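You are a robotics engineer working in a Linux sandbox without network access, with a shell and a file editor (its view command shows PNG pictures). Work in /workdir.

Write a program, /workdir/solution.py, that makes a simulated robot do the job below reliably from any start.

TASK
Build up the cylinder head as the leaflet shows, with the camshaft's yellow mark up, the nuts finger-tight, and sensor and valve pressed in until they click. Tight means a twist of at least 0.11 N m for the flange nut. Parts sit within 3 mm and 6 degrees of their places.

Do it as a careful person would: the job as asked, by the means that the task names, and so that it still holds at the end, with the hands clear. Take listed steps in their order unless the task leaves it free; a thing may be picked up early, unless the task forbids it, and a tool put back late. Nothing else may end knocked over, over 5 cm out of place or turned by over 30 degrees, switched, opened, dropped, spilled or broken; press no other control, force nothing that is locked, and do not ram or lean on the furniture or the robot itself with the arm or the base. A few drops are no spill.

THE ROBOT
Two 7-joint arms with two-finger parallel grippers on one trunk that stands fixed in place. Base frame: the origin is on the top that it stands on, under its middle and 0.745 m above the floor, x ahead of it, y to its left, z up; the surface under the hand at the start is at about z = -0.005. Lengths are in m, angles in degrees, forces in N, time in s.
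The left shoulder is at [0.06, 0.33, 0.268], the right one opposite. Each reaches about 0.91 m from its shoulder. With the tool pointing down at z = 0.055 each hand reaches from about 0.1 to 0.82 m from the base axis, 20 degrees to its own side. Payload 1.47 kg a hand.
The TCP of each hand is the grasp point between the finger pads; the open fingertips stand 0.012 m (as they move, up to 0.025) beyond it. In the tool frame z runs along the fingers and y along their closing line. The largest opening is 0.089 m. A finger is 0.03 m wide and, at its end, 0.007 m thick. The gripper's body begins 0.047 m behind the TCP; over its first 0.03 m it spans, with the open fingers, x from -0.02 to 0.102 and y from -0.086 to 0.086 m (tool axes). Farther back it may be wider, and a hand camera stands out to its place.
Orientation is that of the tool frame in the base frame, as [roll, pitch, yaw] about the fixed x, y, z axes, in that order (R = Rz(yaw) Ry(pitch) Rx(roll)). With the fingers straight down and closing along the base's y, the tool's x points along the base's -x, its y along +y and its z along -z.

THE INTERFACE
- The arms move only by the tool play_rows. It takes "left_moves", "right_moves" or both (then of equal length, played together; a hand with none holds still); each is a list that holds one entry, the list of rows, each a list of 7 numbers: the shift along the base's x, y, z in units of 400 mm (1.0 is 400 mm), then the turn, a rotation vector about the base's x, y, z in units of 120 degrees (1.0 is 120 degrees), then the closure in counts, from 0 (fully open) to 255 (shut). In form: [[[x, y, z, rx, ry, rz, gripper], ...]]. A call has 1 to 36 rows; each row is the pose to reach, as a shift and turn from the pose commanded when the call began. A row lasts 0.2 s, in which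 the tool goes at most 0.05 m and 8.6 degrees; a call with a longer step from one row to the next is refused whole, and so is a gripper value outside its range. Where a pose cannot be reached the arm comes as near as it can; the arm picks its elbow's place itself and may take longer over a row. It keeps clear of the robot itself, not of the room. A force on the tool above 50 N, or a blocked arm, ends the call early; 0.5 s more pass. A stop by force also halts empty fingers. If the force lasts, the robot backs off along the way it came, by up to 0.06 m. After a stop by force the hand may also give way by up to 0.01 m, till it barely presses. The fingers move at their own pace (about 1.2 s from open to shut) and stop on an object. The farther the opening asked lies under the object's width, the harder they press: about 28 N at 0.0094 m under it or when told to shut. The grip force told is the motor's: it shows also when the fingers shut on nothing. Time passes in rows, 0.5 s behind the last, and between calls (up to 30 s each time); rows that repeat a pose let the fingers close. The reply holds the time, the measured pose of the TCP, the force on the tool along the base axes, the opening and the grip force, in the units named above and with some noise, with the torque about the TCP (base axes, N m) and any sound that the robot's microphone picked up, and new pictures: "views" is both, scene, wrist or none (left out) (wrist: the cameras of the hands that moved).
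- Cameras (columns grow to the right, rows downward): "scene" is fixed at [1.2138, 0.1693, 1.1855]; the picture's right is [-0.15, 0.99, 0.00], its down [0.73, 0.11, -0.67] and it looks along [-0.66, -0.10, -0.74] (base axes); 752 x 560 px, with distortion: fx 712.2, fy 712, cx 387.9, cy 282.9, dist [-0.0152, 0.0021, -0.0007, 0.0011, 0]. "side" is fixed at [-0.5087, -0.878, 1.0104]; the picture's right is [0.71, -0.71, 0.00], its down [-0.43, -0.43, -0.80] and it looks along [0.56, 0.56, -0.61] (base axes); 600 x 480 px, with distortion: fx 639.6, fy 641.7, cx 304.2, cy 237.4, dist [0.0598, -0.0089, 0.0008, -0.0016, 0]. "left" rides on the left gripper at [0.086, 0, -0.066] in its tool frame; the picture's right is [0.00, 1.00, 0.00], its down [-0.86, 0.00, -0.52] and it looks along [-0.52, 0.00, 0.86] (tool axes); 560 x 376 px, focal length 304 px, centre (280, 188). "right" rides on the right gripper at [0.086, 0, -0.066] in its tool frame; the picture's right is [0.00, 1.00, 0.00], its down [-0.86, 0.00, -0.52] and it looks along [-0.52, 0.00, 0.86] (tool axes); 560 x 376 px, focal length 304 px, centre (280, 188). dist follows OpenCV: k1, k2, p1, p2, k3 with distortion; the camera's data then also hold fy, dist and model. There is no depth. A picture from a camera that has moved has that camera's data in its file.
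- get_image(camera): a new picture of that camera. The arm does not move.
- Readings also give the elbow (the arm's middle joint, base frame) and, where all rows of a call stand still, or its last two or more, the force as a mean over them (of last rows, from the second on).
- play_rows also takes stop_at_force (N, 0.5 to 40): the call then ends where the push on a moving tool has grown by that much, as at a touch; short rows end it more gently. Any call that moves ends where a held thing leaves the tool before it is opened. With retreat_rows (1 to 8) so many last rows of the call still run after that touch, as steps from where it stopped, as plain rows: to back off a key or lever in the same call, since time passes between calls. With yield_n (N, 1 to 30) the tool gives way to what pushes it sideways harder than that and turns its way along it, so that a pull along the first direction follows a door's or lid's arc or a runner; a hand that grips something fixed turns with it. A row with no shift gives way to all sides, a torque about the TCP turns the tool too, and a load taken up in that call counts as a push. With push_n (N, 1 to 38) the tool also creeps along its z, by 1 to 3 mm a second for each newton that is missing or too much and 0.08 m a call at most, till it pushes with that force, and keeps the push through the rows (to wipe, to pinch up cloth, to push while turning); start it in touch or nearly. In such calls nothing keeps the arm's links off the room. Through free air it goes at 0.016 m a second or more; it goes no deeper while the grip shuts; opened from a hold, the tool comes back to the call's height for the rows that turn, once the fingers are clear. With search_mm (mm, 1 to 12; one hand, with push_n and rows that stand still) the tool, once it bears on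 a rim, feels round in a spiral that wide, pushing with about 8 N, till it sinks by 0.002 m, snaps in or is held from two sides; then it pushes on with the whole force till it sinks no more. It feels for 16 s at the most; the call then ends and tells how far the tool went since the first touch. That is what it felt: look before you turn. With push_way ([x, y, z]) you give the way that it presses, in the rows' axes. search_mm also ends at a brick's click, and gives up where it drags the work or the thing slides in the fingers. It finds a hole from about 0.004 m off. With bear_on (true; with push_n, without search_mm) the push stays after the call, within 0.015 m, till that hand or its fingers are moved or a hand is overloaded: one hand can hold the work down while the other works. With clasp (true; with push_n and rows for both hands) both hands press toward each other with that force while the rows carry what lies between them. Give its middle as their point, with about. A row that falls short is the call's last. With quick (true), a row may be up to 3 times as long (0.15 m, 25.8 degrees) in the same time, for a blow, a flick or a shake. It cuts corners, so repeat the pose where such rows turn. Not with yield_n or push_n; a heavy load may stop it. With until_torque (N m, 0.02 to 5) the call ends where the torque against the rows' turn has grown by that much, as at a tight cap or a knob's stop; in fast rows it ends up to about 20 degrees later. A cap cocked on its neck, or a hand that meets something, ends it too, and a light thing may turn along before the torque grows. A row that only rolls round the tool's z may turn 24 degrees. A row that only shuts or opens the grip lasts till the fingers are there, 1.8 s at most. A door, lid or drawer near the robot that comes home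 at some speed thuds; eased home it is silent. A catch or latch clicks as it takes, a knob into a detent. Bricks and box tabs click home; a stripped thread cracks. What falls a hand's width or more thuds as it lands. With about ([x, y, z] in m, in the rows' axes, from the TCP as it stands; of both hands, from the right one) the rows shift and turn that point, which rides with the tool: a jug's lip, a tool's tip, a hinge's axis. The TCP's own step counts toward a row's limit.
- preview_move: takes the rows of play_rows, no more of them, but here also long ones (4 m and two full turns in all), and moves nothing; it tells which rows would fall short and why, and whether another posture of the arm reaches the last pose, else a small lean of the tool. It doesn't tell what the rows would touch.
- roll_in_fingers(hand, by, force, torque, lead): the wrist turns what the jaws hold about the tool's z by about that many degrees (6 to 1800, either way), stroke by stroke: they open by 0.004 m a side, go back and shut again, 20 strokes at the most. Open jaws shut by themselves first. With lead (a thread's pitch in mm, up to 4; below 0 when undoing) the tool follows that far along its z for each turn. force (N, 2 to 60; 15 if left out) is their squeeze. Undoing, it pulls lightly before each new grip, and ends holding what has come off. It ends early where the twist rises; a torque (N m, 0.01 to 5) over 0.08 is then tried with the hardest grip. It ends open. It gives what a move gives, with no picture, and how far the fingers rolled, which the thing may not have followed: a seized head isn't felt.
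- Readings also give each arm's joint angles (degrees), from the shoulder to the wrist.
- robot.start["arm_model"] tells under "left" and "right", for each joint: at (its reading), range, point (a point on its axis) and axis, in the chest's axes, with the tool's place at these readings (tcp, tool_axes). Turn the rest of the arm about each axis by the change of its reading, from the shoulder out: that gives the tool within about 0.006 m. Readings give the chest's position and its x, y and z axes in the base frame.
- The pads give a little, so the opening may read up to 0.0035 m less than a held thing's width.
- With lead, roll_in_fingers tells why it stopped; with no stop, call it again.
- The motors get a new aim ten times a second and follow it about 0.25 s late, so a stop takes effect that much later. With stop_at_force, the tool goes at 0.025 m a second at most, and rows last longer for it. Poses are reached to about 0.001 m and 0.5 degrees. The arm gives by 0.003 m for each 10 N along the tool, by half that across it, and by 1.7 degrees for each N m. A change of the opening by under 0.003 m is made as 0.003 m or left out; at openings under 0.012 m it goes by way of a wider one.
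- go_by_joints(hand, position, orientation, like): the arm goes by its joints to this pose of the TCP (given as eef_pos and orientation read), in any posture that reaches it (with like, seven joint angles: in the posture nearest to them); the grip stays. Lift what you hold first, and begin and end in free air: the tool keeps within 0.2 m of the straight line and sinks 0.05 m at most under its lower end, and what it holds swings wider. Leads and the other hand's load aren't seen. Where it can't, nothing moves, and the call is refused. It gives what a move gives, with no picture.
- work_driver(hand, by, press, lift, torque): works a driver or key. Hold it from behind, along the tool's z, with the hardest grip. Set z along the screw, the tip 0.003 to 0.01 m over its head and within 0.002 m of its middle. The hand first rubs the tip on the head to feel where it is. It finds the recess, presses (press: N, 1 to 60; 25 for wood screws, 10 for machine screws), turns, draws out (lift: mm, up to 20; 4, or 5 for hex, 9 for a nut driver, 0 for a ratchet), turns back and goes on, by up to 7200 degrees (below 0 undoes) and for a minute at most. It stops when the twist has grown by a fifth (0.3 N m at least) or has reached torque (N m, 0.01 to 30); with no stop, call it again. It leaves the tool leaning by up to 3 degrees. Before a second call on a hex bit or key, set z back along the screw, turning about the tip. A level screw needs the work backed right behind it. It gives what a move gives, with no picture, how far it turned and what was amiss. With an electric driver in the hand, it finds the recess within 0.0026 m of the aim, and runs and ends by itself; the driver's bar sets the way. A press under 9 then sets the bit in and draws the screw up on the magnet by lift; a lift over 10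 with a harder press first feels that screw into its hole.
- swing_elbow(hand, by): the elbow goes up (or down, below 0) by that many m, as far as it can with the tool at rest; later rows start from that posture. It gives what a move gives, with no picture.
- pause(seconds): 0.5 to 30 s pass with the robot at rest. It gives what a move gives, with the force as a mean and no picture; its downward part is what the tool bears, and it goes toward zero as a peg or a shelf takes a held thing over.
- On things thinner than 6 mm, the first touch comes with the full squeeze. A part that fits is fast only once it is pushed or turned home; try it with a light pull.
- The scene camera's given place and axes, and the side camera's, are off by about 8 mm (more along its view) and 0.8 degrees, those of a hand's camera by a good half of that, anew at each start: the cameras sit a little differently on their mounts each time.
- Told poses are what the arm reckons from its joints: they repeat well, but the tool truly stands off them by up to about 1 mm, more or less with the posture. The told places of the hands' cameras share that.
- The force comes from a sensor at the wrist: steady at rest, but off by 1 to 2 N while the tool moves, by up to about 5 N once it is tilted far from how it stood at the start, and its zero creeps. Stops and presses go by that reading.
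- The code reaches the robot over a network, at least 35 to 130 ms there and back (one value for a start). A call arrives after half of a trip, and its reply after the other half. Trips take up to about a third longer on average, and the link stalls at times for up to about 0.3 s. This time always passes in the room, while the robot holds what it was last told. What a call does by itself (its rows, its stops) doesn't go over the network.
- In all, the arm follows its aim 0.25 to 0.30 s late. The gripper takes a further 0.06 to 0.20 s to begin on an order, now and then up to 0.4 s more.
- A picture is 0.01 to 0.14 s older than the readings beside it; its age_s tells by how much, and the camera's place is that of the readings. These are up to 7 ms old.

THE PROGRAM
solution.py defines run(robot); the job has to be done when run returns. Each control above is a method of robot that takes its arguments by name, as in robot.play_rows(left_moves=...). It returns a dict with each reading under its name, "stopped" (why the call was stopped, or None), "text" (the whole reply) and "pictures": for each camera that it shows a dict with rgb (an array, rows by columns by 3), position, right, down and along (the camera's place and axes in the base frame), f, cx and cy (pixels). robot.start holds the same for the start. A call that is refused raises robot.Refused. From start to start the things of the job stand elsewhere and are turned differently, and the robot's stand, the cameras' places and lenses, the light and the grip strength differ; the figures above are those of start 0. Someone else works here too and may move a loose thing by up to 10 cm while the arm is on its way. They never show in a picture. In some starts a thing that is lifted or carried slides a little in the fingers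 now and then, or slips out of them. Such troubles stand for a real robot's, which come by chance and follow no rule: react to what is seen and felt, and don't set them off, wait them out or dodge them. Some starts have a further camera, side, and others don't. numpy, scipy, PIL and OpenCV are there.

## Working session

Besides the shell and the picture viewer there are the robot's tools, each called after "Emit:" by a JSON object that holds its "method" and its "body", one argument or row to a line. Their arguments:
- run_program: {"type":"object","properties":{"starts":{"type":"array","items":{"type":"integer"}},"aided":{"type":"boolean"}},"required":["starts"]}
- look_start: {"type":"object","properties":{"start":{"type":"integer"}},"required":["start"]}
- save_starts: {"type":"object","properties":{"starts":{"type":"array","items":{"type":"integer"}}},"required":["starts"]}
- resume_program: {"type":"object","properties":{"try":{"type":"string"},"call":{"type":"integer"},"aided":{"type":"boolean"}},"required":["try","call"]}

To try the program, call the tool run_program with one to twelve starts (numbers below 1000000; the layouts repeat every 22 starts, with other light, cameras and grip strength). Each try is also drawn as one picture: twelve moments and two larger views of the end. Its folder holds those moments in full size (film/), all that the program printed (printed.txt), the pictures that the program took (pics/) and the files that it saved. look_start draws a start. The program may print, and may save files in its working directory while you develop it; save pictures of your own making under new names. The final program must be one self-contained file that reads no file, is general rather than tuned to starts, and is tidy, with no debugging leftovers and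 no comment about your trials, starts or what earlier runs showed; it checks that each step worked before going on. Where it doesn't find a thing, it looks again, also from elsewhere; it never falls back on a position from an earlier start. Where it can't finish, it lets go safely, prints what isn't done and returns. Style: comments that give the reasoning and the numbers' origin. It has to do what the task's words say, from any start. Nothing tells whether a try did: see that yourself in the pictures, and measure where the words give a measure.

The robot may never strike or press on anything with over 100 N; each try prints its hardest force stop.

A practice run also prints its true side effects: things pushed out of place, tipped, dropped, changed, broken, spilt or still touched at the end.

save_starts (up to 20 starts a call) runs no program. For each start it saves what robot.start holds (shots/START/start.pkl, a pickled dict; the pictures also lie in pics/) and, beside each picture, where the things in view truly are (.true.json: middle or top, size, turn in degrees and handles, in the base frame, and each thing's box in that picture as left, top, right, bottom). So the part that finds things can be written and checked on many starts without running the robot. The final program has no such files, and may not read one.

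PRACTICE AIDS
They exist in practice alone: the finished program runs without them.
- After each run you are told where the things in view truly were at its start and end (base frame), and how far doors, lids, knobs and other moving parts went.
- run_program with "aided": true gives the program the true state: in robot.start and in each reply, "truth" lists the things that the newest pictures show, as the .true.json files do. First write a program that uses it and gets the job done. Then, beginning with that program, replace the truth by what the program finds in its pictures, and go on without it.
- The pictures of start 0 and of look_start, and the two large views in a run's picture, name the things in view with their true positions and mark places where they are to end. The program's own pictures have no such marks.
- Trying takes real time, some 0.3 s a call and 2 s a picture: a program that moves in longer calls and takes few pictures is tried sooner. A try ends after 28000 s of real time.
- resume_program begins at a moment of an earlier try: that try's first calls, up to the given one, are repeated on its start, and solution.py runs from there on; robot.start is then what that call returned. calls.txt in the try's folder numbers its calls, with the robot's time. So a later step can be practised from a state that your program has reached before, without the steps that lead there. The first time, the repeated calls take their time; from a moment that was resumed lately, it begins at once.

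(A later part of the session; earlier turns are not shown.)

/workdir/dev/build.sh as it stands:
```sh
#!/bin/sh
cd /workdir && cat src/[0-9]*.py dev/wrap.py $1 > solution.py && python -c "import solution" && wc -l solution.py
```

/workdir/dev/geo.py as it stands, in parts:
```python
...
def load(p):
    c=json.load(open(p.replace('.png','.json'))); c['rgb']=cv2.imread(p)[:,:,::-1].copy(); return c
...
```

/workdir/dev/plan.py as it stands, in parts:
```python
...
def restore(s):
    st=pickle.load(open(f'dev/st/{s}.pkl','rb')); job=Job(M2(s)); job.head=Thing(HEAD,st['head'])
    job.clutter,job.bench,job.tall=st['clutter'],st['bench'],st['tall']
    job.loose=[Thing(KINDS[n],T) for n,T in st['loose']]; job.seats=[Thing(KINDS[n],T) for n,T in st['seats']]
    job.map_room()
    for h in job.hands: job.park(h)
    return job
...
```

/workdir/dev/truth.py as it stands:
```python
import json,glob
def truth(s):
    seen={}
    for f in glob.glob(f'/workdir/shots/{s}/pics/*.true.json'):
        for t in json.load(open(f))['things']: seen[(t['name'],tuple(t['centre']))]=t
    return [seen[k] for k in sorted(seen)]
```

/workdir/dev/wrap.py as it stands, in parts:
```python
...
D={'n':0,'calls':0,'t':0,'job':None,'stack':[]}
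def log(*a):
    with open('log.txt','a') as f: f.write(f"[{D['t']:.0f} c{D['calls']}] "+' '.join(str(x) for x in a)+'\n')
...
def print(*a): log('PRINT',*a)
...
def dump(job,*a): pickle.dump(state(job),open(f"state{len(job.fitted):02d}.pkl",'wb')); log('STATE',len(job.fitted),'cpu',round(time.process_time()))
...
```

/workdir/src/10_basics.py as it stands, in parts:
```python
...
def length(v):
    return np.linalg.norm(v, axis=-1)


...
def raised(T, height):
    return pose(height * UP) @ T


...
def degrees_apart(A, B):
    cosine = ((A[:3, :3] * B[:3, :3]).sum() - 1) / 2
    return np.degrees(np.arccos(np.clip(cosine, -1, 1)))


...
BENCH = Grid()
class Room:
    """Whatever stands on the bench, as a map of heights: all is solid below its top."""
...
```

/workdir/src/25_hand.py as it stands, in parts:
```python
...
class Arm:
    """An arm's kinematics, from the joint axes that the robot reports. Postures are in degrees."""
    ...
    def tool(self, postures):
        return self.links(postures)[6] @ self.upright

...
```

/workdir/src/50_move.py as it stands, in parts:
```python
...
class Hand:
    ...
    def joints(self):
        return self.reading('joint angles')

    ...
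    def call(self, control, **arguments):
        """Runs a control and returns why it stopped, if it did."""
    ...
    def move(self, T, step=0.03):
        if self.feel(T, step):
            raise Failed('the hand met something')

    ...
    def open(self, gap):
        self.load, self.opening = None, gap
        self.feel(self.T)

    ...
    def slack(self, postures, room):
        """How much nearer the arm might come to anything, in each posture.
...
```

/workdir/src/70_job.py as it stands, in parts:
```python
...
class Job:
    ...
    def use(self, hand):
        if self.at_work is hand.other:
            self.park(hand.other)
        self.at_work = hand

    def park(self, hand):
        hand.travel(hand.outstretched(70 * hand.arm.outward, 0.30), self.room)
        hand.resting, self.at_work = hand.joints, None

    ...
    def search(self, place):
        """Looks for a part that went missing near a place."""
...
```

```bash
cd /workdir && for s in 8 9 13 14 17 18 19 20 21 0; do echo "== $s  refusals: $(grep -c refused runs/029_start$s/log.txt)"; grep -n -m1 -B4 -A1 -E "refused|no clear way" runs/029_start$s/log.txt | sed 's/go_by_joints it found no way there; nothing//; s/\.0\b//g' | cut -c1-170; done; ls runs/029_start4 | head; head -c 1500 runs/029_start4/calls.txt
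```

```text
== 8  refusals: 697
79-[440 c293]    brought yaw -85 lean 0 off [-1, -0.2, 0.4] J [31, -12, 3, 146, 0, 44, -50]
80-[444 c298] STATE 7 cpu 39
81-[444 c298] install exhaust tappet [358, 230.1, 104.4]
82-[444 c298] pick exhaust tappet [138.7, 239.8, 6.4] left yaw -30 lean 0 w 26 open 38
83:[462 c301]    refused  from [59, -33, -8, 154, 121, -25, -117] to [68, -37, -11, 159, 172, -58, -147]
84-[464 c302]    refused  from [74, -42, -12, 150, 171, -72, -142] to [68, -29, -13, 165, 171, -44, -147]
== 9  refusals: 646
118-[672 c444] pick flange nut [139.5, -223.1, 6.2] right yaw 59 lean 0 w 13 open 25
119-[687 c452]    recognise flange nut v070 share 0.61 moved [-1.2, -0.4, 0] 13.5 deg 
120-[697 c460]    fit flange nut ['v071'] share 0.58 px 198 moved [-1.6, -3.6, -4.5] 2.3 deg
121-[697 c460]    gap 0.0128
122:[697 c460]    refused  from [113, -38, -38, 167, 149, -49, -150] to [71, -6, -11, 121, 42, 37, -2]
123-[697 c460]    refused  from [113, -38, -38, 167, 149, -49, -150] to [73, -8, -12, 116, 47, 40, -8]
== 13  refusals: 171
51-[371 c225] search [162.6, 127.4, 10.1]
52-[392 c238] missing {} odd [('exhaust tappet', [260.4, 162.5, 10.1], np.float64(0))]
53-[392 c238] install exhaust tappet [377.1, -166.3, 108.1]
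54-[392 c238] pick exhaust tappet [244.5, 305.4, 10.1] right yaw 60 lean 0 w 26 open 38
55:[406 c243]    refused  from [49, 30, 2, 79, -1, 71, 11] to [73, 45, 0, 71, -0, 64, 14]
56-[407 c244]    refused  from [73, 42, 2, 66, -1, 72, 14] to [73, 45, 0, 71, -0, 64, 14]
== 14  refusals: 527
31-[290 c157] pick inlet tappet [126.2, 478.8, 5.6] left yaw 180 lean 0 w 30 open 42
32-[302 c164]    recognise inlet tappet v040 share 0.69 moved [-0.3, -1, 0] 0 deg 
33-[313 c172]    fit inlet tappet ['v041'] share 0.82 px 357 moved [-0.5, -0.1, 0.1] 0.9 deg
34-[313 c172]    gap 0.0296
35:[315 c173]    refused  from [-14, -23, -24, 156, 125, -21, -44] to [13, -22, -5, 144, 25, 44, -63]
36-[315 c173]    refused  from [-14, -23, -24, 156, 125, -21, -44] to [10, -24, -7, 140, 35, 44, -60]
== 17  refusals: 161
41-[336 c203]    brought yaw 74 lean 0 off [-0.3, -0.2, 0.6] J [73, 7, -17, 125, 3, 49, 129]
42-[341 c208] STATE 2 cpu 37
43-[341 c208] install inlet tappet [323, 69.5, 108.9]
44-[341 c208] pick inlet tappet [237.4, 346.2, 10.9] right yaw 135 lean 0 w 30 open 42
45:[358 c213]    refused  from [47, 37, 3, 65, -2, 78, -44] to [74, 56, 2, 51, -2, 73, -59]
46-[362 c215]    refused  from [69, 52, 4, 54, -3, 75, -55] to [74, 56, 2, 51, -2, 73, -59]
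== 18  refusals: 354
5-[134 c75] pick inlet tappet [194, 408, 6.3] left yaw 90 lean 0 w 30 open 42
6-[170 c84]    recognise inlet tappet v032 share 0.54 moved [0.4, 0.5, 0] 0 deg 
7-[180 c92]    fit inlet tappet ['v033'] share 0.80 px 373 moved [0.1, -1.3, -0.3] 1.5 deg
8-[180 c92]    gap 0.0296
9:[182 c93]    refused  from [15, -17, -23, 149, 133, -24, -52] to [37, 4, -5, 118, 41, 36, 82]
10-[182 c93]    refused  from [15, -17, -23, 149, 133, -24, -52] to [36, 1, -6, 115, 45, 39, 75]
== 19  refusals: 1113
19-[239 c122]    brought yaw 90 lean 0 off [0.2, -0.4, 0.6] J [59, 29, -1, 93, 1, 58, 147]
20-[245 c128] STATE 2 cpu 28
21-[245 c128] install inlet tappet [373.7, -46.5, 107.6]
22-[245 c128] pick inlet tappet [207.2, 408, 9.6] left yaw 75 lean 0 w 30 open 42
23:[252 c130]    refused  from [47, 7, -4, 109, 65, 21, 62] to [38, -20, -16, 140, 156, -46, -60]
24-[262 c136]    recognise inlet tappet v037 share 0.57 moved [1, -0.7, 0] 0 deg 
== 20  refusals: 1072
67-[406 c265] pick exhaust tappet [169.2, 414.6, 4.3] left yaw 60 lean 0 w 26 open 38
68-[422 c273]    recognise exhaust tappet v051 share 0.69 moved [-0.8, 0.5, 0] 0 deg 
69-[432 c281]    fit exhaust tappet ['v052'] share 0.86 px 328 moved [-0.4, -1.3, -2.1] 0.8 deg
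70-[432 c281]    gap 0.026
71:[434 c282]    refused  from [2, -27, -18, 159, 127, -21, -78] to [22, -25, -2, 144, 21, 50, 84]
72-[434 c282]    refused  from [2, -27, -18, 159, 127, -21, -78] to [21, -27, -3, 139, 28, 53, 73]
== 21  refusals: 359
64-[416 c262] pick exhaust tappet [168.5, 413.6, 6.3] left yaw 75 lean 0 w 26 open 38
65-[433 c270]    recognise exhaust tappet v054 share 0.68 moved [-0.6, 0.7, 0] 0 deg 
66-[443 c278]    fit exhaust tappet ['v055'] share 0.81 px 290 moved [-0.7, -1.8, -2.3] 1.3 deg
67-[443 c278]    gap 0.0255
68:[446 c279]    refused  from [2, -26, -15, 159, 128, -21, -63] to [30, -24, -3, 143, 26, 47, 92]
69-[446 c279]    refused  from [2, -26, -15, 159, 128, -21, -63] to [28, -25, -4, 138, 32, 50, 83]
== 0  refusals: 97
57-[435 c246]    brought yaw 87 lean 0 off [-0.4, 0.9, 0.3] J [62, 17, 0, 112, 0, 51, 150]
58-[441 c252] STATE 5 cpu 38
59-[441 c252] install exhaust tappet [306.7, -34, 106.4]
60-[441 c252] pick exhaust tappet [235.2, 340.1, 8.4] right yaw 15 lean 0 w 26 open 38
61:[461 c258]    refused  from [75, 55, 0, 44, -0, 81, 60] to [75, 55, 0, 54, -0, 72, 60]
62-[464 c259]    refused  from [69, 27, -0, 87, 0, 66, 54] to [75, 55, 0, 54, -0, 72, 60]
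calls.txt
film
film.png
log.txt
moves.txt
pics
printed.txt
solution.py
state00.pkl
v000.json
1 4.0 s go_by_joints
2 7.4 s go_by_joints
3 8.6 s go_by_joints
4 10.6 s play_rows
5 12.1 s go_by_joints
6 12.9 s play_rows
7 15.2 s go_by_joints
8 16.0 s play_rows
9 18.2 s go_by_joints
10 19.1 s play_rows
11 20.7 s go_by_joints
12 21.5 s play_rows
13 23.0 s go_by_joints
14 23.8 s play_rows
15 26.1 s go_by_joints
16 26.9 s play_rows
17 28.9 s go_by_joints
18 29.8 s play_rows
19 32.6 s go_by_joints
20 34.2 s play_rows
21 36.4 s go_by_joints
22 38.1 s play_rows
23 40.0 s go_by_joints
24 40.9 s play_rows
25 42.7 s go_by_joints
26 44.7 s play_rows
27 46.3 s go_by_joints
28 47.1 s play_rows
29 49.4 s go_by_joints
30 50.3 s play_rows
31 52.4 s go_by_joints
32 53.2 s play_rows
33 54.8 s go_by_joints
34 55.7 s play_rows
35 57.1 s go_by_joints
36 58.0 s play_rows
37 60.1 s go_by_joints
38 60.9 s play_rows
39 63.0 s go_by_joints
40 63.8 s play_rows
41 66.0 s go_by_joints
42 66.9 s play_rows
43 69.3 s go_by_joints
44 70.9 s play_rows
45 72.9 s go_by_joints
46 73.8 s play_rows
47 76.7 s play_rows
48 79.9 s go_by_joints
49 81.5 s play_rows
50 83.9 s go_by_joints
51 84.7 s play_rows
52 90.6 s go_by_joints
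53 91.4 s play_rows
54 94.1 s go_by_joints
55 94.9 s play_rows
56 97.1 s go_by_joints
57 98.0 s play_rows
58 100.0 s go_by_joints
59 103.6 s go_by_joints
60 104.4 s play_rows
61 107.3 s go_by_joints
62 108.1 s play_rows
63 110.5 s go_by_joints
64 111.3 s play_rows
65 117.0 s go_by_joints
66 117.9 s play_rows
67 120.6 s go_by_joints
68 121.4 s play_rows
69 123.7 s go_by_joints
70 124.5 s p
```

```bash
cd /workdir && cat > /tmp/a.py <<'E'
exec(open('dev/lib.py').read())
st=pickle.load(open('shots/0/start.pkl','rb')); A=Arm(st,'left'); print(A.range.T)
rows=set()
for s in [4,8,9,14,18,19,20,21]:
    for l in open(f'runs/029_start{s}/log.txt'):
        m=re.search(r'refused go_by_joints (.*) from (\[.*?\]) to (\[.*?\])',l)
        if m: rows.add((s,m[1],tuple(eval(m[2])),tuple(eval(m[3]))))
print(Counter(r[1] for r in rows))
out=[]
for s,w,a,b in rows:
    P=A.tool(np.linspace(a,b,33))[:,:3,3]; bul=length(P-np.linspace(P[0],P[-1],33)).max(); sink=min(P[0,2],P[-1,2])-P[:,2].min()
    out.append((np.sign(a[5]),np.sign(b[5]),bul,sink,s,a,b))
print(Counter((o[0],o[1],o[4]) for o in out))
for k in ((-1,1),(1,-1),(-1,-1),(1,1)):
    print(k)
    for o in sorted([o for o in out if o[:2]==k],key=lambda o:o[2])[:7]: print('  %.3f %.3f'%o[2:4],o[4],np.int32(o[5]),np.int32(o[6]))
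E
python /tmp/a.py
```

```text
[[-175. -116. -175.   -3. -175.  -95. -175.]
 [ 175.  118.  175.  181.  175.  178.  175.]]
Counter({'it found no way there; nothing': 4067})
Counter({(np.float64(-1.0), np.float64(1.0), 20): 752, (np.float64(-1.0), np.float64(1.0), 19): 734, (np.float64(-1.0), np.float64(1.0), 4): 552, (np.float64(-1.0), np.float64(1.0), 9): 395, (np.float64(-1.0), np.float64(1.0), 14): 389, (np.float64(-1.0), np.float64(1.0), 21): 355, (np.float64(-1.0), np.float64(1.0), 8): 279, (np.float64(1.0), np.float64(1.0), 18): 259, (np.float64(1.0), np.float64(-1.0), 14): 100, (np.float64(-1.0), np.float64(1.0), 18): 93, (np.float64(-1.0), np.float64(-1.0), 20): 33, (np.float64(1.0), np.float64(1.0), 14): 26, (np.float64(-1.0), np.float64(-1.0), 8): 25, (np.float64(-1.0), np.float64(-1.0), 9): 15, (np.float64(1.0), np.float64(-1.0), 8): 15, (np.float64(-1.0), np.float64(-1.0), 19): 13, (np.float64(-1.0), np.float64(-1.0), 4): 12, (np.float64(-1.0), np.float64(-1.0), 14): 12, (np.float64(-1.0), np.float64(-1.0), 21): 4, (np.float64(-1.0), np.float64(-1.0), 18): 2, (np.float64(1.0), np.float64(1.0), 8): 1, (np.float64(1.0), np.float64(-1.0), 19): 1})
(-1, 1)
  0.032 0.000 4 [-12 -20   1 106 123 -14 -25] [-36  -8   7  96  53   9  46]
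  0.038 0.000 9 [ 86  -7 -48  54 105 -24 -91] [  95   21 -114   58   76   14   -9]
  0.040 0.000 9 [ 92 -26 -11 116 105 -23 -73] [ 50 -17   1 107  52  12 -17]
  0.041 0.000 4 [ 36   2 -46  65 111 -21 -15] [  57   28 -108   70   76   14   59]
  0.041 0.000 19 [ -89  -10   54   71 -143  -11   44] [-71  -4  57  71 -65  15 -44]
  0.044 0.000 14 [ 33 -36 -54 116  99 -25 -69] [ 11   6 -68  95  69  25 -14]
  0.046 0.000 4 [ 22  -8 -33  76 124 -16 -34] [-27 -15  -7  87  54  12  45]
(1, -1)
  0.091 0.000 14 [ 24 -30  20 124 -78  22 -85] [ -23  -46   24  136 -156  -55 -103]
  0.093 0.000 14 [ 21 -31  23 119 -82  23 -86] [ -23  -46   24  136 -156  -55 -103]
  0.094 0.000 14 [ 24 -36  18 134 -77  23 -90] [ -23  -46   24  136 -156  -55 -103]
  0.101 0.000 14 [ 29 -24  24 122 -69  23 -81] [ -23  -46   24  136 -156  -55 -103]
  0.102 0.001 8 [ 36 -44  -2 148 108  24 -99] [  68  -37  -11  159  172  -58 -147]
  0.105 0.000 8 [ 36 -44  -2 148 108  24 -99] [  68  -29  -13  165  171  -44 -147]
  0.108 0.000 14 [ 25 -30  20 124 -79  21 -85] [ -48  -37   59  115 -149  -53  -91]
(-1, -1)
  0.001 0.000 4 [  -9  -51  -31  156  149  -69 -135] [ -13  -52  -32  158  154  -71 -145]
  0.002 0.000 8 [  72  -42  -12  150  172  -72 -129] [  71  -38  -13  159  171  -58 -130]
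  0.002 0.000 8 [  71  -30  -15  165  169  -44 -130] [  71  -38  -13  159  171  -58 -130]
  0.002 0.000 8 [  74  -42  -12  150  171  -72 -142] [  68  -37  -11  159  172  -58 -147]
  0.002 0.000 9 [ 113  -38  -38  167  149  -49 -150] [ 112  -46  -32  161  154  -63 -152]
  0.002 0.000 8 [  98  -14  -32  137  171  -56 -138] [  68  -29  -13  165  171  -44 -147]
  0.003 0.000 9 [ 113  -50  -27  151  159  -76 -153] [ 112  -46  -32  161  154  -63 -152]
(1, 1)
  0.000 0.000 18 [ 52 -17  42  43 -45 166 -64] [ 57 -16  44  40 -49 169 -64]
  0.001 0.000 18 [102 -17  50  57 -30 169 -53] [109 -15  53  53 -32 175 -53]
  0.001 0.000 18 [163 -54  12 156   4 108 -10] [155 -43   8 150  -9 112 -22]
  0.002 0.000 18 [154 -49   9 163   4  95  -6] [171 -50   8 167   4  94  -5]
  0.002 0.000 18 [154 -49   9 163   4  95  -6] [171 -38   8 162   3  97  -4]
  0.002 0.000 18 [150 -42   9 150   2 110  -6] [172 -43   6 153   2 111  -4]
  0.002 0.000 18 [149 -51  11 154   4 106  -9] [172 -43   6 153   2 111  -4]
```

```bash
cd /workdir && cat > dev/e2.py <<'E'
def _run(robot):
    job=restore(robot,'029_start4/state00.pkl'); h=job.hands[0]; h.opening=0
    def go(q):
        T=h.arm.tool(np.array(q,float)); a=h.joints.round()
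        try:
            h.call('go_by_joints',hand='left',position=T[:3,3].tolist(),orientation=Rot.from_matrix(T[:3,:3]).as_euler('xyz',True).tolist(),like=list(map(float,q)))
            log('OK',a.astype(int).tolist(),'->',q,'got',h.joints.round().astype(int).tolist(),'gap',h.gap); return True
        except robot.Refused as e:
            D['msg']=str(e); return False
    h.move(raised(h.T,.2))
    b=[19,-22,-3,126,96,-21,-16]
    def w(**k):
        q=list(b)
        for a,v in k.items(): q[int(a[1])-1]=v
        return q
    go(b)
    for q6 in (40,30,21,15,10,5,0,-5,-10,-15):
        if go(w(q6=q6)): go(b)
    log(D.get('msg'))
    b=[19,-22,-3,110,0,-25,-16]
    go(w(q5=50)); go(b)
    for q6 in (40,30,21,15,10,5,0,-5,-10,-15):
        if go(w(q6=q6)): go(b)
    b=[19,-22,-3,120,150,-25,0]
    go(w(q5=50));go(w(q5=100)); go(b)
    for q7 in (0,45,90,135,165,-45,-90,-135,-165):
        go(w(q7=q7))
        for q6 in (-85,-75,-65,-55,-45,-35):
            if go(w(q7=q7,q6=q6)): break
        go(w(q7=q7))
    for q5 in (173,171,169,167,165,160):
        if go(w(q5=q5)): break
E
dev/build.sh dev/e2.py
```

```text
1840 solution.py
```

Emit:
{"method": "resume_program", "body": {
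  "try": "029_start4",
  "call": 90,
  "aided": true
}}

```text
start 4: the program ran to its end; ended at 285 s after 101 calls; force stops 0; side effects: vg tappet3 is still touched; picture: runs/030_start4/film.png
truly, at the start (base frame, m): exhaust tappet middle [0.443, 0.486, 0.01], turned -101.0 degrees; inlet tappet middle [0.281, 0.142, 0.01], turned 2.0 degrees; inlet tappet middle [0.184, 0.388, 0.01], turned -166.0 degrees; exhaust tappet middle [0.342, 0.438, 0.01], turned -62.0 degrees; exhaust tappet middle [0.26, 0.47, 0.01], turned -146.0 degrees; inlet tappet middle [0.551, 0.205, 0.01], turned -151.0 degrees; inlet tappet middle [0.51, 0.304, 0.01], turned -61.0 degrees; exhaust tappet middle [0.387, 0.387, 0.01], turned 160.0 degrees; camshaft middle [0.205, 0.082, 0.037], turned -90.0 degrees; bearing cap middle [0.512, 0.055, 0.01], turned 11.0 degrees; bearing cap middle [0.353, -0.18, 0.01], turned -16.0 degrees; bearing cap middle [0.231, -0.355, 0.01], turned -74.0 degrees; flange nut middle [0.338, -0.367, 0.003], turned 109.0 degrees; flange nut middle [0.156, -0.161, 0.003], turned -81.0 degrees; flange nut middle [0.433, -0.214, 0.003], turned 35.0 degrees; flange nut middle [0.498, -0.213, 0.003], turned 160.0 degrees
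truly, at the end (base frame, m): exhaust tappet middle [0.443, 0.486, 0.01], turned -101.0 degrees; inlet tappet middle [0.281, 0.142, 0.01], turned 2.0 degrees; inlet tappet middle [0.55, 0.287, 0.397], turned 85.0 degrees; exhaust tappet middle [0.342, 0.438, 0.01], turned -62.0 degrees; exhaust tappet middle [0.26, 0.47, 0.01], turned -146.0 degrees; inlet tappet middle [0.551, 0.205, 0.01], turned -151.0 degrees; inlet tappet middle [0.51, 0.304, 0.01], turned -61.0 degrees; exhaust tappet middle [0.387, 0.387, 0.01], turned 160.0 degrees; camshaft middle [0.205, 0.082, 0.037], turned -90.0 degrees; bearing cap middle [0.512, 0.055, 0.01], turned 11.0 degrees; bearing cap middle [0.353, -0.18, 0.01], turned -16.0 degrees; bearing cap middle [0.231, -0.355, 0.01], turned -74.0 degrees; flange nut middle [0.338, -0.367, 0.003], turned 109.0 degrees; flange nut middle [0.156, -0.161, 0.003], turned -81.0 degrees; flange nut middle [0.433, -0.214, 0.003], turned 35.0 degrees; flange nut middle [0.498, -0.213, 0.003], turned 160.0 degrees
```

```bash
cd /workdir && sed 's/go_by_joints it found no way there; nothing//; s/\.0\b//g; s/, / /g' runs/030_start4/log.txt | cut -c1-150 | awk '/refused/{print "  X", $(NF-2),$(NF-1),$NF; next}{print}' | tr '\n' ';' | sed 's/;\[/\n[/g'
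```

```text
[184 c3] OK [1 -40 -12 136 172 -83 -127] -> [19 -22 -3 126 96 -21 -16] got [18 -22 -2 126 96 -20 -15] gap 0.03
[186 c4] OK [18 -22 -2 126 96 -20 -15] -> [19 -22 -3 126 96 40 -16] got [19 -22 -3 126 96 40 -16] gap 0.03
[188 c5] OK [19 -22 -3 126 96 40 -16] -> [19 -22 -3 126 96 -21 -16] got [19 -22 -4 125 98 -21 -18] gap 0.03
[190 c6] OK [19 -22 -4 125 98 -21 -18] -> [19 -22 -3 126 96 30 -16] got [20 -22 -3 126 96 30 -16] gap 0.03
[192 c7] OK [20 -22 -3 126 96 30 -16] -> [19 -22 -3 126 96 -21 -16] got [18 -22 -3 126 98 -21 -18] gap 0.03
[193 c8] OK [18 -22 -3 126 98 -21 -18] -> [19 -22 -3 126 96 21 -16] got [19 -22 -3 126 95 21 -16] gap 0.03
[195 c9] OK [19 -22 -3 126 95 21 -16] -> [19 -22 -3 126 96 -21 -16] got [19 -22 -3 126 96 -21 -16] gap 0.03
[196 c10] OK [19 -22 -3 126 96 -21 -16] -> [19 -22 -3 126 96 15 -16] got [18 -22 -3 126 95 15 -15] gap 0.03
[198 c11] OK [18 -22 -3 126 95 15 -15] -> [19 -22 -3 126 96 -21 -16] got [17 -22 -1 126 96 -20 -15] gap 0.03
[200 c12] OK [17 -22 -1 126 96 -20 -15] -> [19 -22 -3 126 96 10 -16] got [18 -22 -2 126 96 10 -16] gap 0.03
[201 c13] OK [18 -22 -2 126 96 10 -16] -> [19 -22 -3 126 96 -21 -16] got [19 -22 -3 126 97 -21 -17] gap 0.03
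[202 c14] OK [19 -22 -3 126 97 -21 -17] -> [19 -22 -3 126 96 5 -16] got [18 -22 -2 126 96 5 -16] gap 0.03
[204 c15] OK [18 -22 -2 126 96 5 -16] -> [19 -22 -3 126 96 -21 -16] got [19 -22 -3 126 96 -21 -16] gap 0.03
[205 c16] OK [19 -22 -3 126 96 -21 -16] -> [19 -22 -3 126 96 0 -16] got [18 -22 -2 126 97 0 -17] gap 0.03
[206 c17] OK [18 -22 -2 126 97 0 -17] -> [19 -22 -3 126 96 -21 -16] got [19 -22 -3 125 98 -21 -18] gap 0.03
[208 c18] OK [19 -22 -3 125 98 -21 -18] -> [19 -22 -3 126 96 -5 -16] got [17 -22 -2 126 97 -4 -17] gap 0.03
[209 c19] OK [17 -22 -2 126 97 -4 -17] -> [19 -22 -3 126 96 -21 -16] got [19 -22 -3 126 95 -21 -15] gap 0.03
[210 c20] OK [19 -22 -3 126 95 -21 -15] -> [19 -22 -3 126 96 -10 -16] got [19 -22 -3 126 95 -10 -15] gap 0.03
[211 c21] OK [19 -22 -3 126 95 -10 -15] -> [19 -22 -3 126 96 -21 -16] got [18 -22 -2 126 98 -20 -17] gap 0.03
[212 c22] OK [18 -22 -2 126 98 -20 -17] -> [19 -22 -3 126 96 -15 -16] got [18 -22 -2 126 96 -15 -15] gap 0.03
[213 c23] OK [18 -22 -2 126 96 -15 -15] -> [19 -22 -3 126 96 -21 -16] got [18 -22 -3 125 99 -21 -18] gap 0.03
[213 c23] None
[214 c24] OK [18 -22 -3 125 99 -21 -18] -> [19 -22 -3 110 50 -25 -16] got [21 -22 -4 109 52 -25 -19] gap 0.03
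[216 c25] OK [21 -22 -4 109 52 -25 -19] -> [19 -22 -3 110 0 -25 -16] got [18 -22 -2 110 0 -25 -16] gap 0.03
[218 c26] OK [18 -22 -2 110 0 -25 -16] -> [19 -22 -3 110 0 40 -16] got [19 -22 -3 110 0 40 -16] gap 0.03
[221 c27] OK [19 -22 -3 110 0 40 -16] -> [19 -22 -3 110 0 -25 -16] got [18 -22 -2 110 -1 -25 -15] gap 0.03
[222 c28] OK [18 -22 -2 110 -1 -25 -15] -> [19 -22 -3 110 0 30 -16] got [20 -22 -4 110 0 30 -16] gap 0.03
[224 c29] OK [20 -22 -4 110 0 30 -16] -> [19 -22 -3 110 0 -25 -16] got [18 -22 -2 110 -1 -25 -15] gap 0.03
[226 c30] OK [18 -22 -2 110 -1 -25 -15] -> [19 -22 -3 110 0 21 -16] got [20 -22 -4 110 -1 21 -16] gap 0.03
[228 c31] OK [20 -22 -4 110 -1 21 -16] -> [19 -22 -3 110 0 -25 -16] got [17 -22 -2 110 -1 -25 -14] gap 0.03
[230 c32] OK [17 -22 -2 110 -1 -25 -14] -> [19 -22 -3 110 0 15 -16] got [20 -22 -4 110 -2 15 -14] gap 0.03
[231 c33] OK [20 -22 -4 110 -2 15 -14] -> [19 -22 -3 110 0 -25 -16] got [18 -22 -3 110 -2 -25 -14] gap 0.03
[233 c34] OK [18 -22 -3 110 -2 -25 -14] -> [19 -22 -3 110 0 10 -16] got [20 -22 -4 110 -2 10 -14] gap 0.03
[234 c35] OK [20 -22 -4 110 -2 10 -14] -> [19 -22 -3 110 0 -25 -16] got [18 -22 -2 110 -2 -25 -14] gap 0.03
[236 c36] OK [18 -22 -2 110 -2 -25 -14] -> [19 -22 -3 110 0 5 -16] got [20 -22 -4 110 -2 5 -14] gap 0.03
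[237 c37] OK [20 -22 -4 110 -2 5 -14] -> [19 -22 -3 110 0 -25 -16] got [18 -22 -3 110 -2 -25 -13] gap 0.03
[238 c38] OK [18 -22 -3 110 -2 -25 -13] -> [19 -22 -3 110 0 0 -16] got [20 -22 -4 110 -3 0 -14] gap 0.03
[240 c39] OK [20 -22 -4 110 -3 0 -14] -> [19 -22 -3 110 0 -25 -16] got [17 -22 -2 110 -3 -25 -13] gap 0.03
[241 c40] OK [17 -22 -2 110 -3 -25 -13] -> [19 -22 -3 110 0 -5 -16] got [19 -22 -4 110 -4 -5 -12] gap 0.03
[242 c41] OK [19 -22 -4 110 -4 -5 -12] -> [19 -22 -3 110 0 -25 -16] got [16 -22 -2 110 -3 -25 -12] gap 0.03
[244 c42] OK [16 -22 -2 110 -3 -25 -12] -> [19 -22 -3 110 0 -10 -16] got [18 -22 -3 110 -4 -10 -11] gap 0.03
[245 c43] OK [18 -22 -3 110 -4 -10 -11] -> [19 -22 -3 110 0 -25 -16] got [16 -22 -2 110 -4 -25 -11] gap 0.03
[246 c44] OK [16 -22 -2 110 -4 -25 -11] -> [19 -22 -3 110 0 -15 -16] got [17 -22 -2 110 -5 -15 -11] gap 0.03
[247 c45] OK [17 -22 -2 110 -5 -15 -11] -> [19 -22 -3 110 0 -25 -16] got [18 -22 -3 110 -1 -25 -15] gap 0.03
[249 c46] OK [18 -22 -3 110 -1 -25 -15] -> [19 -22 -3 120 50 -25 0] got [18 -22 -3 120 50 -25 1] gap 0.03
[251 c47] OK [18 -22 -3 120 50 -25 1] -> [19 -22 -3 120 100 -25 0] got [21 -22 -4 120 100 -26 -1] gap 0.03
[252 c48] OK [21 -22 -4 120 100 -26 -1] -> [19 -22 -3 120 150 -25 0] got [21 -22 -4 120 148 -25 2] gap 0.03
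[253 c49] OK [21 -22 -4 120 148 -25 2] -> [19 -22 -3 120 150 -25 0] got [21 -22 -4 120 148 -25 2] gap 0.03
[255 c50] OK [21 -22 -4 120 148 -25 2] -> [19 -22 -3 120 150 -85 0] got [18 -22 -2 120 150 -85 0] gap 0.03
[257 c51] OK [18 -22 -2 120 150 -85 0] -> [19 -22 -3 120 150 -25 0] got [21 -22 -4 120 148 -26 2] gap 0.03
[259 c52] OK [21 -22 -4 120 148 -26 2] -> [19 -22 -3 120 150 -25 45] got [20 -22 -4 120 149 -25 46] gap 0.03
[261 c53] OK [20 -22 -4 120 149 -25 46] -> [19 -22 -3 120 150 -85 45] got [17 -22 -1 120 151 -85 44] gap 0.03
[263 c54] OK [17 -22 -1 120 151 -85 44] -> [19 -22 -3 120 150 -25 45] got [21 -22 -4 120 148 -25 47] gap 0.03
[265 c55] OK [21 -22 -4 120 148 -25 47] -> [19 -22 -3 120 150 -25 90] got [18 -22 -2 120 150 -25 90] gap 0.03
[267 c56] OK [18 -22 -2 120 150 -25 90] -> [19 -22 -3 120 150 -85 90] got [17 -22 -2 120 150 -85 90] gap 0.03
[269 c57] OK [17 -22 -2 120 150 -85 90] -> [19 -22 -3 120 150 -25 90] got [21 -22 -4 120 148 -25 92] gap 0.03
[270 c58] OK [21 -22 -4 120 148 -25 92] -> [19 -22 -3 120 150 -25 135] got [16 -22 -2 120 154 -25 132] gap 0.03
[272 c59] OK [16 -22 -2 120 154 -25 132] -> [19 -22 -3 120 150 -85 135] got [17 -22 -1 120 150 -85 135] gap 0.03
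[274 c60] OK [17 -22 -1 120 150 -85 135] -> [19 -22 -3 120 150 -25 135] got [19 -22 -3 120 149 -26 136] gap 0.03
[276 c61] OK [19 -22 -3 120 149 -26 136] -> [19 -22 -3 120 150 -25 165] got [19 -22 -3 120 151 -25 163] gap 0.03
[278 c62] OK [19 -22 -3 120 151 -25 163] -> [19 -22 -3 120 150 -85 165] got [16 -22 -1 120 151 -84 164] gap 0.03
[280 c63] OK [16 -22 -1 120 151 -84 164] -> [19 -22 -3 120 150 -25 165] got [21 -22 -4 120 148 -25 167] gap 0.03;  X 150 -25 -45];  X 150 -85 -45];  X 150 -75 -45];  X 150 -65 -45];  X 150 -55 -45];  X 150 -45 -45];  X 150 -35 -45];  X 150 -25 -45];  X 150 -25 -90];  X 150 -85 -90];  X 150 -75 -90];  X 150 -65 -90];  X 150 -55 -90];  X 150 -45 -90];  X 150 -35 -90];  X 150 -25 -90];  X 150 -25 -135];  X 150 -85 -135];  X 150 -75 -135];  X 150 -65 -135];  X 150 -55 -135];  X 150 -45 -135];  X 150 -35 -135];  X 150 -25 -135];  X 150 -25 -165];  X 150 -85 -165];  X 150 -75 -165];  X 150 -65 -165];  X 150 -55 -165];  X 150 -45 -165];  X 150 -35 -165];  X 150 -25 -165];  X 173 -25 0];  X 171 -25 0];  X 169 -25 0];  X 167 -25 0];  X 165 -25 0];  X 160 -25 0]
[280 c63] END cpu 1;
```

```bash
cd /workdir && cat > dev/e2.py <<'E'
def _run(robot):
    job=restore(robot,'029_start4/state00.pkl'); h=job.hands[0]; h.opening=0
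    job.park(job.hands[1])
    R=[]
    def go(q):
        q=np.array(q,float); T=h.arm.tool(q); a=h.joints; t=h.reply['time']
        try:
            h.call('go_by_joints',hand='left',position=T[:3,3].tolist(),orientation=Rot.from_matrix(T[:3,:3]).as_euler('xyz',True).tolist(),like=list(map(float,q))); ok=True
        except robot.Refused as e: ok=False; D['msg']=str(e)
        R.append((ok,a,q,h.joints,h.reply['time']-t,h.gap)); pickle.dump(R,open('R.pkl','wb')); return ok
    h.move(raised(h.T,.2))
    go([19,-22,-3,126,96,-21,-16])
    rng=np.random.default_rng(1); room=Room(0,np.full(BENCH.shape,0.27))
    while len(R)<260:
        q=h.joints+rng.uniform(-1,1,7)*[40,25,30,30,120,80,170]*rng.uniform(.3,1.2)
        if (abs(q-[30,-5,0,100,0,20,0])>[60,35,60,50,170,100,170]).any(): continue
        Q=np.linspace(h.joints,q,33); P=h.arm.tool(Q)[:,:3,3]
        if length(P-np.linspace(P[0],P[-1],33)).max()>.17 or P[:,2].min()<P[[0,-1],2].min()-.035 or P[:,2].min()<.42: continue
        if h.slack(Q,room).min()<.02: continue
        go(q)
    log(D['msg'])
E
dev/build.sh dev/e2.py
```

```text
1829 solution.py
```

Emit:
{"method": "resume_program", "body": {
  "try": "029_start4",
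  "call": 90,
  "aided": true
}}

```text
start 4: the program ran to its end; ended at 586 s after 263 calls; force stops 0; side effects: vg tappet3 is still touched; picture: runs/031_start4/film.png
truly, at the start (base frame, m): exhaust tappet middle [0.443, 0.486, 0.01], turned -101.0 degrees; inlet tappet middle [0.281, 0.142, 0.01], turned 2.0 degrees; inlet tappet middle [0.184, 0.388, 0.01], turned -166.0 degrees; exhaust tappet middle [0.342, 0.438, 0.01], turned -62.0 degrees; exhaust tappet middle [0.26, 0.47, 0.01], turned -146.0 degrees; inlet tappet middle [0.551, 0.205, 0.01], turned -151.0 degrees; inlet tappet middle [0.51, 0.304, 0.01], turned -61.0 degrees; exhaust tappet middle [0.387, 0.387, 0.01], turned 160.0 degrees; camshaft middle [0.205, 0.082, 0.037], turned -90.0 degrees; bearing cap middle [0.512, 0.055, 0.01], turned 11.0 degrees; bearing cap middle [0.353, -0.18, 0.01], turned -16.0 degrees; bearing cap middle [0.231, -0.355, 0.01], turned -74.0 degrees; flange nut middle [0.338, -0.367, 0.003], turned 109.0 degrees; flange nut middle [0.156, -0.161, 0.003], turned -81.0 degrees; flange nut middle [0.433, -0.214, 0.003], turned 35.0 degrees; flange nut middle [0.498, -0.213, 0.003], turned 160.0 degrees
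truly, at the end (base frame, m): exhaust tappet middle [0.443, 0.486, 0.01], turned -101.0 degrees; inlet tappet middle [0.281, 0.142, 0.01], turned 2.0 degrees; inlet tappet middle [0.208, -0.096, 0.538], turned 10.0 degrees; exhaust tappet middle [0.342, 0.438, 0.01], turned -62.0 degrees; exhaust tappet middle [0.26, 0.47, 0.01], turned -146.0 degrees; inlet tappet middle [0.551, 0.205, 0.01], turned -151.0 degrees; inlet tappet middle [0.51, 0.304, 0.01], turned -61.0 degrees; exhaust tappet middle [0.387, 0.387, 0.01], turned 160.0 degrees; camshaft middle [0.205, 0.082, 0.037], turned -90.0 degrees; bearing cap middle [0.512, 0.055, 0.01], turned 11.0 degrees; bearing cap middle [0.353, -0.18, 0.01], turned -16.0 degrees; bearing cap middle [0.231, -0.355, 0.01], turned -74.0 degrees; flange nut middle [0.338, -0.367, 0.003], turned 109.0 degrees; flange nut middle [0.156, -0.161, 0.003], turned -81.0 degrees; flange nut middle [0.433, -0.214, 0.003], turned 35.0 degrees; flange nut middle [0.498, -0.213, 0.003], turned 160.0 degrees
```

```bash
cd /workdir && tail -2 runs/031_start4/log.txt | cut -c1-400; cat > /tmp/a.py <<'E'
exec(open('dev/lib.py').read())
st=pickle.load(open('shots/4/start.pkl','rb')); A=Arm(st,'left')
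R=pickle.load(open('runs/031_start4/R.pkl','rb')); print(len(R),sum(r[0] for r in R))
def feats(a,b):
    T=A.tool(np.linspace(a,b,33)); up=T[0,2,:3]; tilt=np.degrees(np.arccos(np.clip(T[:,2,:3]@up,-1,1)))
    te=np.degrees(np.arccos(np.clip(T[:,2,:3]@T[-1,2,:3],-1,1)))
    P=T[:,:3,3]
    return dict(end=tilt[-1],mx=tilt.max(),mn=np.minimum(tilt,te).max(),rot=degrees_apart(T[0],T[-1]),dq=abs(b-a).max(),bul=1000*length(P-np.linspace(P[0],P[-1],33)).max())
F=[feats(r[1],r[2]) for r in R]; ok=np.array([r[0] for r in R])
for k in F[0]:
    v=np.array([f[k] for f in F]); print(k,'ok',np.percentile(v[ok],[0,50,90,100]).round(),'ref',np.percentile(v[~ok],[0,10,50,100]).round() if (~ok).any() else '')
for r,f in zip(R,F):
    if not r[0] or abs(r[3]-r[2]).max()>10: print(r[0],r[1].round().astype(int),r[2].round().astype(int),r[3].round().astype(int) if r[0] else '',{k:round(v) for k,v in f.items()})
E
python /tmp/a.py | head -50
```

```text
[586 c194] it found no way there; nothing moved
[586 c194] END cpu 3
260 191
end ok [  2.  44.  82. 154.] ref [ 19.  31.  81. 163.]
mx ok [  2.  44.  82. 154.] ref [ 19.  33.  86. 165.]
mn ok [ 1. 22. 42. 77.] ref [  9.  19.  43. 128.]
rot ok [  9.  54.  92. 165.] ref [ 20.  44.  98. 180.]
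dq ok [ 10.  43.  80. 142.] ref [ 31.  52.  78. 175.]
bul ok [  2.  18.  54. 132.] ref [  4.  13.  48. 165.]
False [ 18 -22  -2 126  97 -21 -17] [ 21 -39   8 127  68  12 -64]  {'end': 76, 'mx': 76, 'mn': 39, 'rot': 94, 'dq': 47, 'bul': 35}
False [ 18 -22  -2 126  97 -21 -17] [ 33 -17  -1 120  64  10 -15]  {'end': 23, 'mx': 23, 'mn': 12, 'rot': 57, 'dq': 33, 'bul': 33}
False [ 21 -17   0 135  57 -19 -21] [ 56 -21   6 103 103  54 101]  {'end': 161, 'mx': 161, 'mn': 78, 'rot': 167, 'dq': 122, 'bul': 154}
False [ 21 -17   0 135  57 -19 -21] [ 27 -23   8 127  93 -51  28]  {'end': 76, 'mx': 76, 'mn': 38, 'rot': 85, 'dq': 50, 'bul': 24}
False [ 12 -24  10 122  40 -72 -75] [ -5 -33  -1 126 152 -29  22]  {'end': 162, 'mx': 164, 'mn': 94, 'rot': 171, 'dq': 111, 'bul': 117}
False [  14  -15   16  122   -2  -73 -116] [-20 -23  42 109  71 -58 -25]  {'end': 96, 'mx': 96, 'mn': 56, 'rot': 125, 'dq': 90, 'bul': 48}
False [  11   -8   34  115   27  -30 -151] [  8 -31  43 123 -99  25 -42]  {'end': 33, 'mx': 34, 'mn': 24, 'rot': 36, 'dq': 126, 'bul': 124}
False [-25  -3 -37  89  -8  -8 -72] [  -1   10  -52   78   96  -29 -141]  {'end': 30, 'mx': 30, 'mn': 17, 'rot': 33, 'dq': 104, 'bul': 56}
False [ -6   6  16  93 -42   9 -55] [ 16  -2  34  62  80 -44 -64]  {'end': 139, 'mx': 139, 'mn': 68, 'rot': 140, 'dq': 122, 'bul': 165}
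True [ -6   6  16  93 -42   9 -55] [-17  -1  32 106 -38 -28 -36] [ -5  -1  21 106 -37 -28 -38] {'end': 32, 'mx': 32, 'mn': 16, 'rot': 41, 'dq': 37, 'bul': 13}
False [ 26  11  44  92 -41  -6 -58] [  21   -5   17  107 -138   16  -38]  {'end': 86, 'mx': 86, 'mn': 43, 'rot': 94, 'dq': 97, 'bul': 62}
False [ 13   8  37  56 -11 -51  12] [  10  -21   50   82   91   20 -110]  {'end': 65, 'mx': 65, 'mn': 39, 'rot': 66, 'dq': 122, 'bul': 128}
True [ 37   8  30  50 -14 -69   8] [ 18   7  31  52 -78 -44  51] [ 28   7  19  52 -75 -46  51] {'end': 58, 'mx': 58, 'mn': 28, 'rot': 63, 'dq': 64, 'bul': 60}
False [  12    3    5   73 -102  -69  134] [ 44   3   3  60 -95 -17   4]  {'end': 124, 'mx': 124, 'mn': 61, 'rot': 131, 'dq': 130, 'bul': 28}
False [ -25   24  -24   64 -113  -64  109] [ -28   27   -5   55 -141  -43   34]  {'end': 90, 'mx': 90, 'mn': 45, 'rot': 98, 'dq': 75, 'bul': 12}
False [ -25   24  -24   64 -113  -64  109] [ -9   4 -18  95   1   1  23]  {'end': 28, 'mx': 40, 'mn': 31, 'rot': 53, 'dq': 114, 'bul': 148}
False [ -25   24  -24   64 -113  -64  109] [  8   7  -2  54 -57 -12 143]  {'end': 97, 'mx': 97, 'mn': 48, 'rot': 98, 'dq': 56, 'bul': 102}
False [ -31   22  -28   54 -108  -78  142] [ -12   18  -35   74 -138  -45   61]  {'end': 90, 'mx': 90, 'mn': 45, 'rot': 96, 'dq': 81, 'bul': 13}
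False [ -17   29  -30   64 -104  -53   -8] [-14  16 -27  83 -96   6 101]  {'end': 109, 'mx': 109, 'mn': 54, 'rot': 132, 'dq': 109, 'bul': 33}
False [ 12  28 -33  57 -78 -73 133] [  39    8  -40   53 -120  -12  118]  {'end': 50, 'mx': 50, 'mn': 27, 'rot': 72, 'dq': 61, 'bul': 58}
False [ 14  24 -18  58 -71 -55 135] [  -7    4  -43   51 -134  -54   27]  {'end': 163, 'mx': 163, 'mn': 80, 'rot': 171, 'dq': 108, 'bul': 72}
False [  29   16  -30   71 -115  -37   72] [ 36  27 -25  93 -31 -77  64]  {'end': 78, 'mx': 78, 'mn': 41, 'rot': 87, 'dq': 84, 'bul': 83}
False [  29   16  -30   71 -115  -37   72] [ 18  19 -19  78 -83 -54  82]  {'end': 46, 'mx': 46, 'mn': 23, 'rot': 48, 'dq': 32, 'bul': 16}
False [  47    6  -34   70 -101  -41   89] [ 42  -2 -26  92   1 -57 -46]  {'end': 57, 'mx': 57, 'mn': 29, 'rot': 75, 'dq': 135, 'bul': 92}
False [  20   -6  -54   76 -128  -39   43] [ -10   -1  -28   78 -101   -8   54]  {'end': 39, 'mx': 39, 'mn': 19, 'rot': 46, 'dq': 31, 'bul': 20}
False [  20   -6  -54   76 -128  -39   43] [  20  -15  -38   76 -108   25  156]  {'end': 147, 'mx': 147, 'mn': 73, 'rot': 148, 'dq': 113, 'bul': 44}
False [   9  -12  -44   68 -103  -25   65] [  27  -19  -33   68 -124  -52  -20]  {'end': 103, 'mx': 103, 'mn': 52, 'rot': 103, 'dq': 85, 'bul': 29}
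False [   9  -12  -44   68 -103  -25   65] [  -3  -21  -41   78 -101   -6  124]  {'end': 68, 'mx': 68, 'mn': 34, 'rot': 68, 'dq': 60, 'bul': 9}
False [   9  -12  -44   68 -103  -25   65] [  6 -13 -50  73 -97 -47 127]  {'end': 57, 'mx': 57, 'mn': 28, 'rot': 69, 'dq': 62, 'bul': 4}
False [ -22   10  -59   54 -135  -58  -43] [-11  29 -58  61 -63 -71 -73]  {'end': 31, 'mx': 31, 'mn': 16, 'rot': 62, 'dq': 72, 'bul': 48}
False [  15  -11  -42   75 -168    2  -37] [  41    9  -48   65 -119    0  100]  {'end': 136, 'mx': 136, 'mn': 78, 'rot': 180, 'dq': 137, 'bul': 32}
False [  15  -11  -42   75 -168    2  -37] [  28  -27  -34   82 -132   44   26]  {'end': 106, 'mx': 106, 'mn': 54, 'rot': 122, 'dq': 62, 'bul': 46}
False [  31   -9  -44   77 -163   12  -28] [ 68  -2 -10  52 -41  36  42]  {'end': 136, 'mx': 136, 'mn': 83, 'rot': 149, 'dq': 122, 'bul': 90}
False [  21  -10  -35   91 -136   17  -32] [ 27  -8 -59  77 -91   8  91]  {'end': 144, 'mx': 144, 'mn': 80, 'rot': 166, 'dq': 124, 'bul': 13}
False [  49    8  -46   67 -162  -53   97] [  74    0  -43   75 -112  -53  168]  {'end': 111, 'mx': 111, 'mn': 56, 'rot': 111, 'dq': 71, 'bul': 51}
False [  73    0    4   51 -125  -32   52] [  51  -12   10   73 -159  -28  -91]  {'end': 157, 'mx': 157, 'mn': 80, 'rot': 174, 'dq': 143, 'bul': 18}
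False [  47   -5   -5   53 -165  -36   34] [  19    1   22   54  -68  -29 -141]  {'end': 90, 'mx': 90, 'mn': 47, 'rot': 93, 'dq': 175, 'bul': 75}
False [  49    9   10   61 -122  -54  106] [ 51  -4 -13  82 -92   3 148]  {'end': 79, 'mx': 79, 'mn': 40, 'rot': 100, 'dq': 57, 'bul': 67}
False [  41    0   -1   68 -162  -78   57] [ 65 -16 -19  54 -94 -17 -34]  {'end': 108, 'mx': 108, 'mn': 54, 'rot': 108, 'dq': 92, 'bul': 123}
False [  32  -18    5   78 -104  -66   16] [  14    0   -7   76 -164  -28 -104]  {'end': 155, 'mx': 155, 'mn': 78, 'rot': 156, 'dq': 119, 'bul': 89}
False [  32  -18    5   78 -104  -66   16] [  45  -31   18   56 -118  -24  -54]  {'end': 99, 'mx': 99, 'mn': 51, 'rot': 107, 'dq': 70, 'bul': 48}
False [  39  -29    9   62 -110  -42   83] [ 22 -18  33  82 -67 -63  23]  {'end': 19, 'mx': 19, 'mn': 11, 'rot': 30, 'dq': 60, 'bul': 37}
False [  39  -29    9   62 -110  -42   83] [  30  -30   18   52 -123  -50  118]  {'end': 19, 'mx': 19, 'mn': 9, 'rot': 20, 'dq': 36, 'bul': 4}Exception ignored on flushing sys.stdout:
BrokenPipeError: [Errno 32] Broken pipe
```

```bash
cd /workdir && cat > /tmp/a.py <<'E'
exec(open('dev/lib.py').read())
st=pickle.load(open('shots/4/start.pkl','rb')); A=Arm(st,'left')
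R=pickle.load(open('runs/031_start4/R.pkl','rb'))
def feats(a,b):
    T=A.tool(np.linspace(a,b,33)); f={}
    for k,n in enumerate('xyz'):
        t=np.degrees(np.arccos(-T[:,2,k].clip(-1,1)))
        f[n+'0']=t[0]; f[n+'1']=t[-1]; f[n+'mx']=t.max(); f[n+'over']=t.max()-max(t[0],t[-1]); f[n+'d']=t[-1]-t[0]; f[n+'ad']=abs(t[-1]-t[0]); f[n+'rng']=np.ptp(t)
        f[n+'ang']=np.degrees(np.arccos((T[:,:3,k]@T[0,:3,k]).clip(-1,1))).max()
    P=T[:,:3,3]; f['dz']=P[-1,2]-P[0,2]; f['len']=length(P[-1]-P[0]); f['zend']=P[-1,2]
    f['sink']=min(P[0,2],P[-1,2])-P[:,2].min()
    for k in range(7): f[f'dq{k+1}']=abs(b-a)[k]; f[f'q{k+1}']=b[k]; f[f'aq{k+1}']=abs(b[k])
    up=T[0,2,:3]; tilt=np.degrees(np.arccos(np.clip(T[:,2,:3]@up,-1,1))); f['tilt']=tilt.max()
    f['rot']=degrees_apart(T[0],T[-1])
    return f
F=[feats(r[1],r[2]) for r in R]; ok=np.array([r[0] for r in R])
res=[]
for k in F[0]:
    v=np.array([f[k] for f in F]); e=min((min(((v>t)==ok).sum(),((v<=t)==ok).sum()),t) for t in v); res.append((e[0],k,round(e[1],3)))
print((~ok).sum(),sorted(res)[:10])
import matplotlib; matplotlib.use('Agg'); import matplotlib.pyplot as plt
E
python /tmp/a.py 2>&1| head -50
```

```text
69 [(np.int64(48), 'rot', np.float64(92.109)), (np.int64(49), 'tilt', np.float64(96.24)), (np.int64(49), 'xang', np.float64(96.157)), (np.int64(49), 'yang', np.float64(78.057)), (np.int64(51), 'yrng', np.float64(73.707)), (np.int64(52), 'dq6', np.float64(48.466)), (np.int64(53), 'dq7', np.float64(95.438)), (np.int64(55), 'xrng', np.float64(65.591)), (np.int64(56), 'dq5', np.float64(61.719)), (np.int64(59), 'dq2', np.float64(14.38))]
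Traceback (most recent call last):
  File "/tmp/a.py", line 21, in <module>
    import matplotlib; matplotlib.use('Agg'); import matplotlib.pyplot as plt
    ^^^^^^^^^^^^^^^^^
ModuleNotFoundError: No module named 'matplotlib'
```

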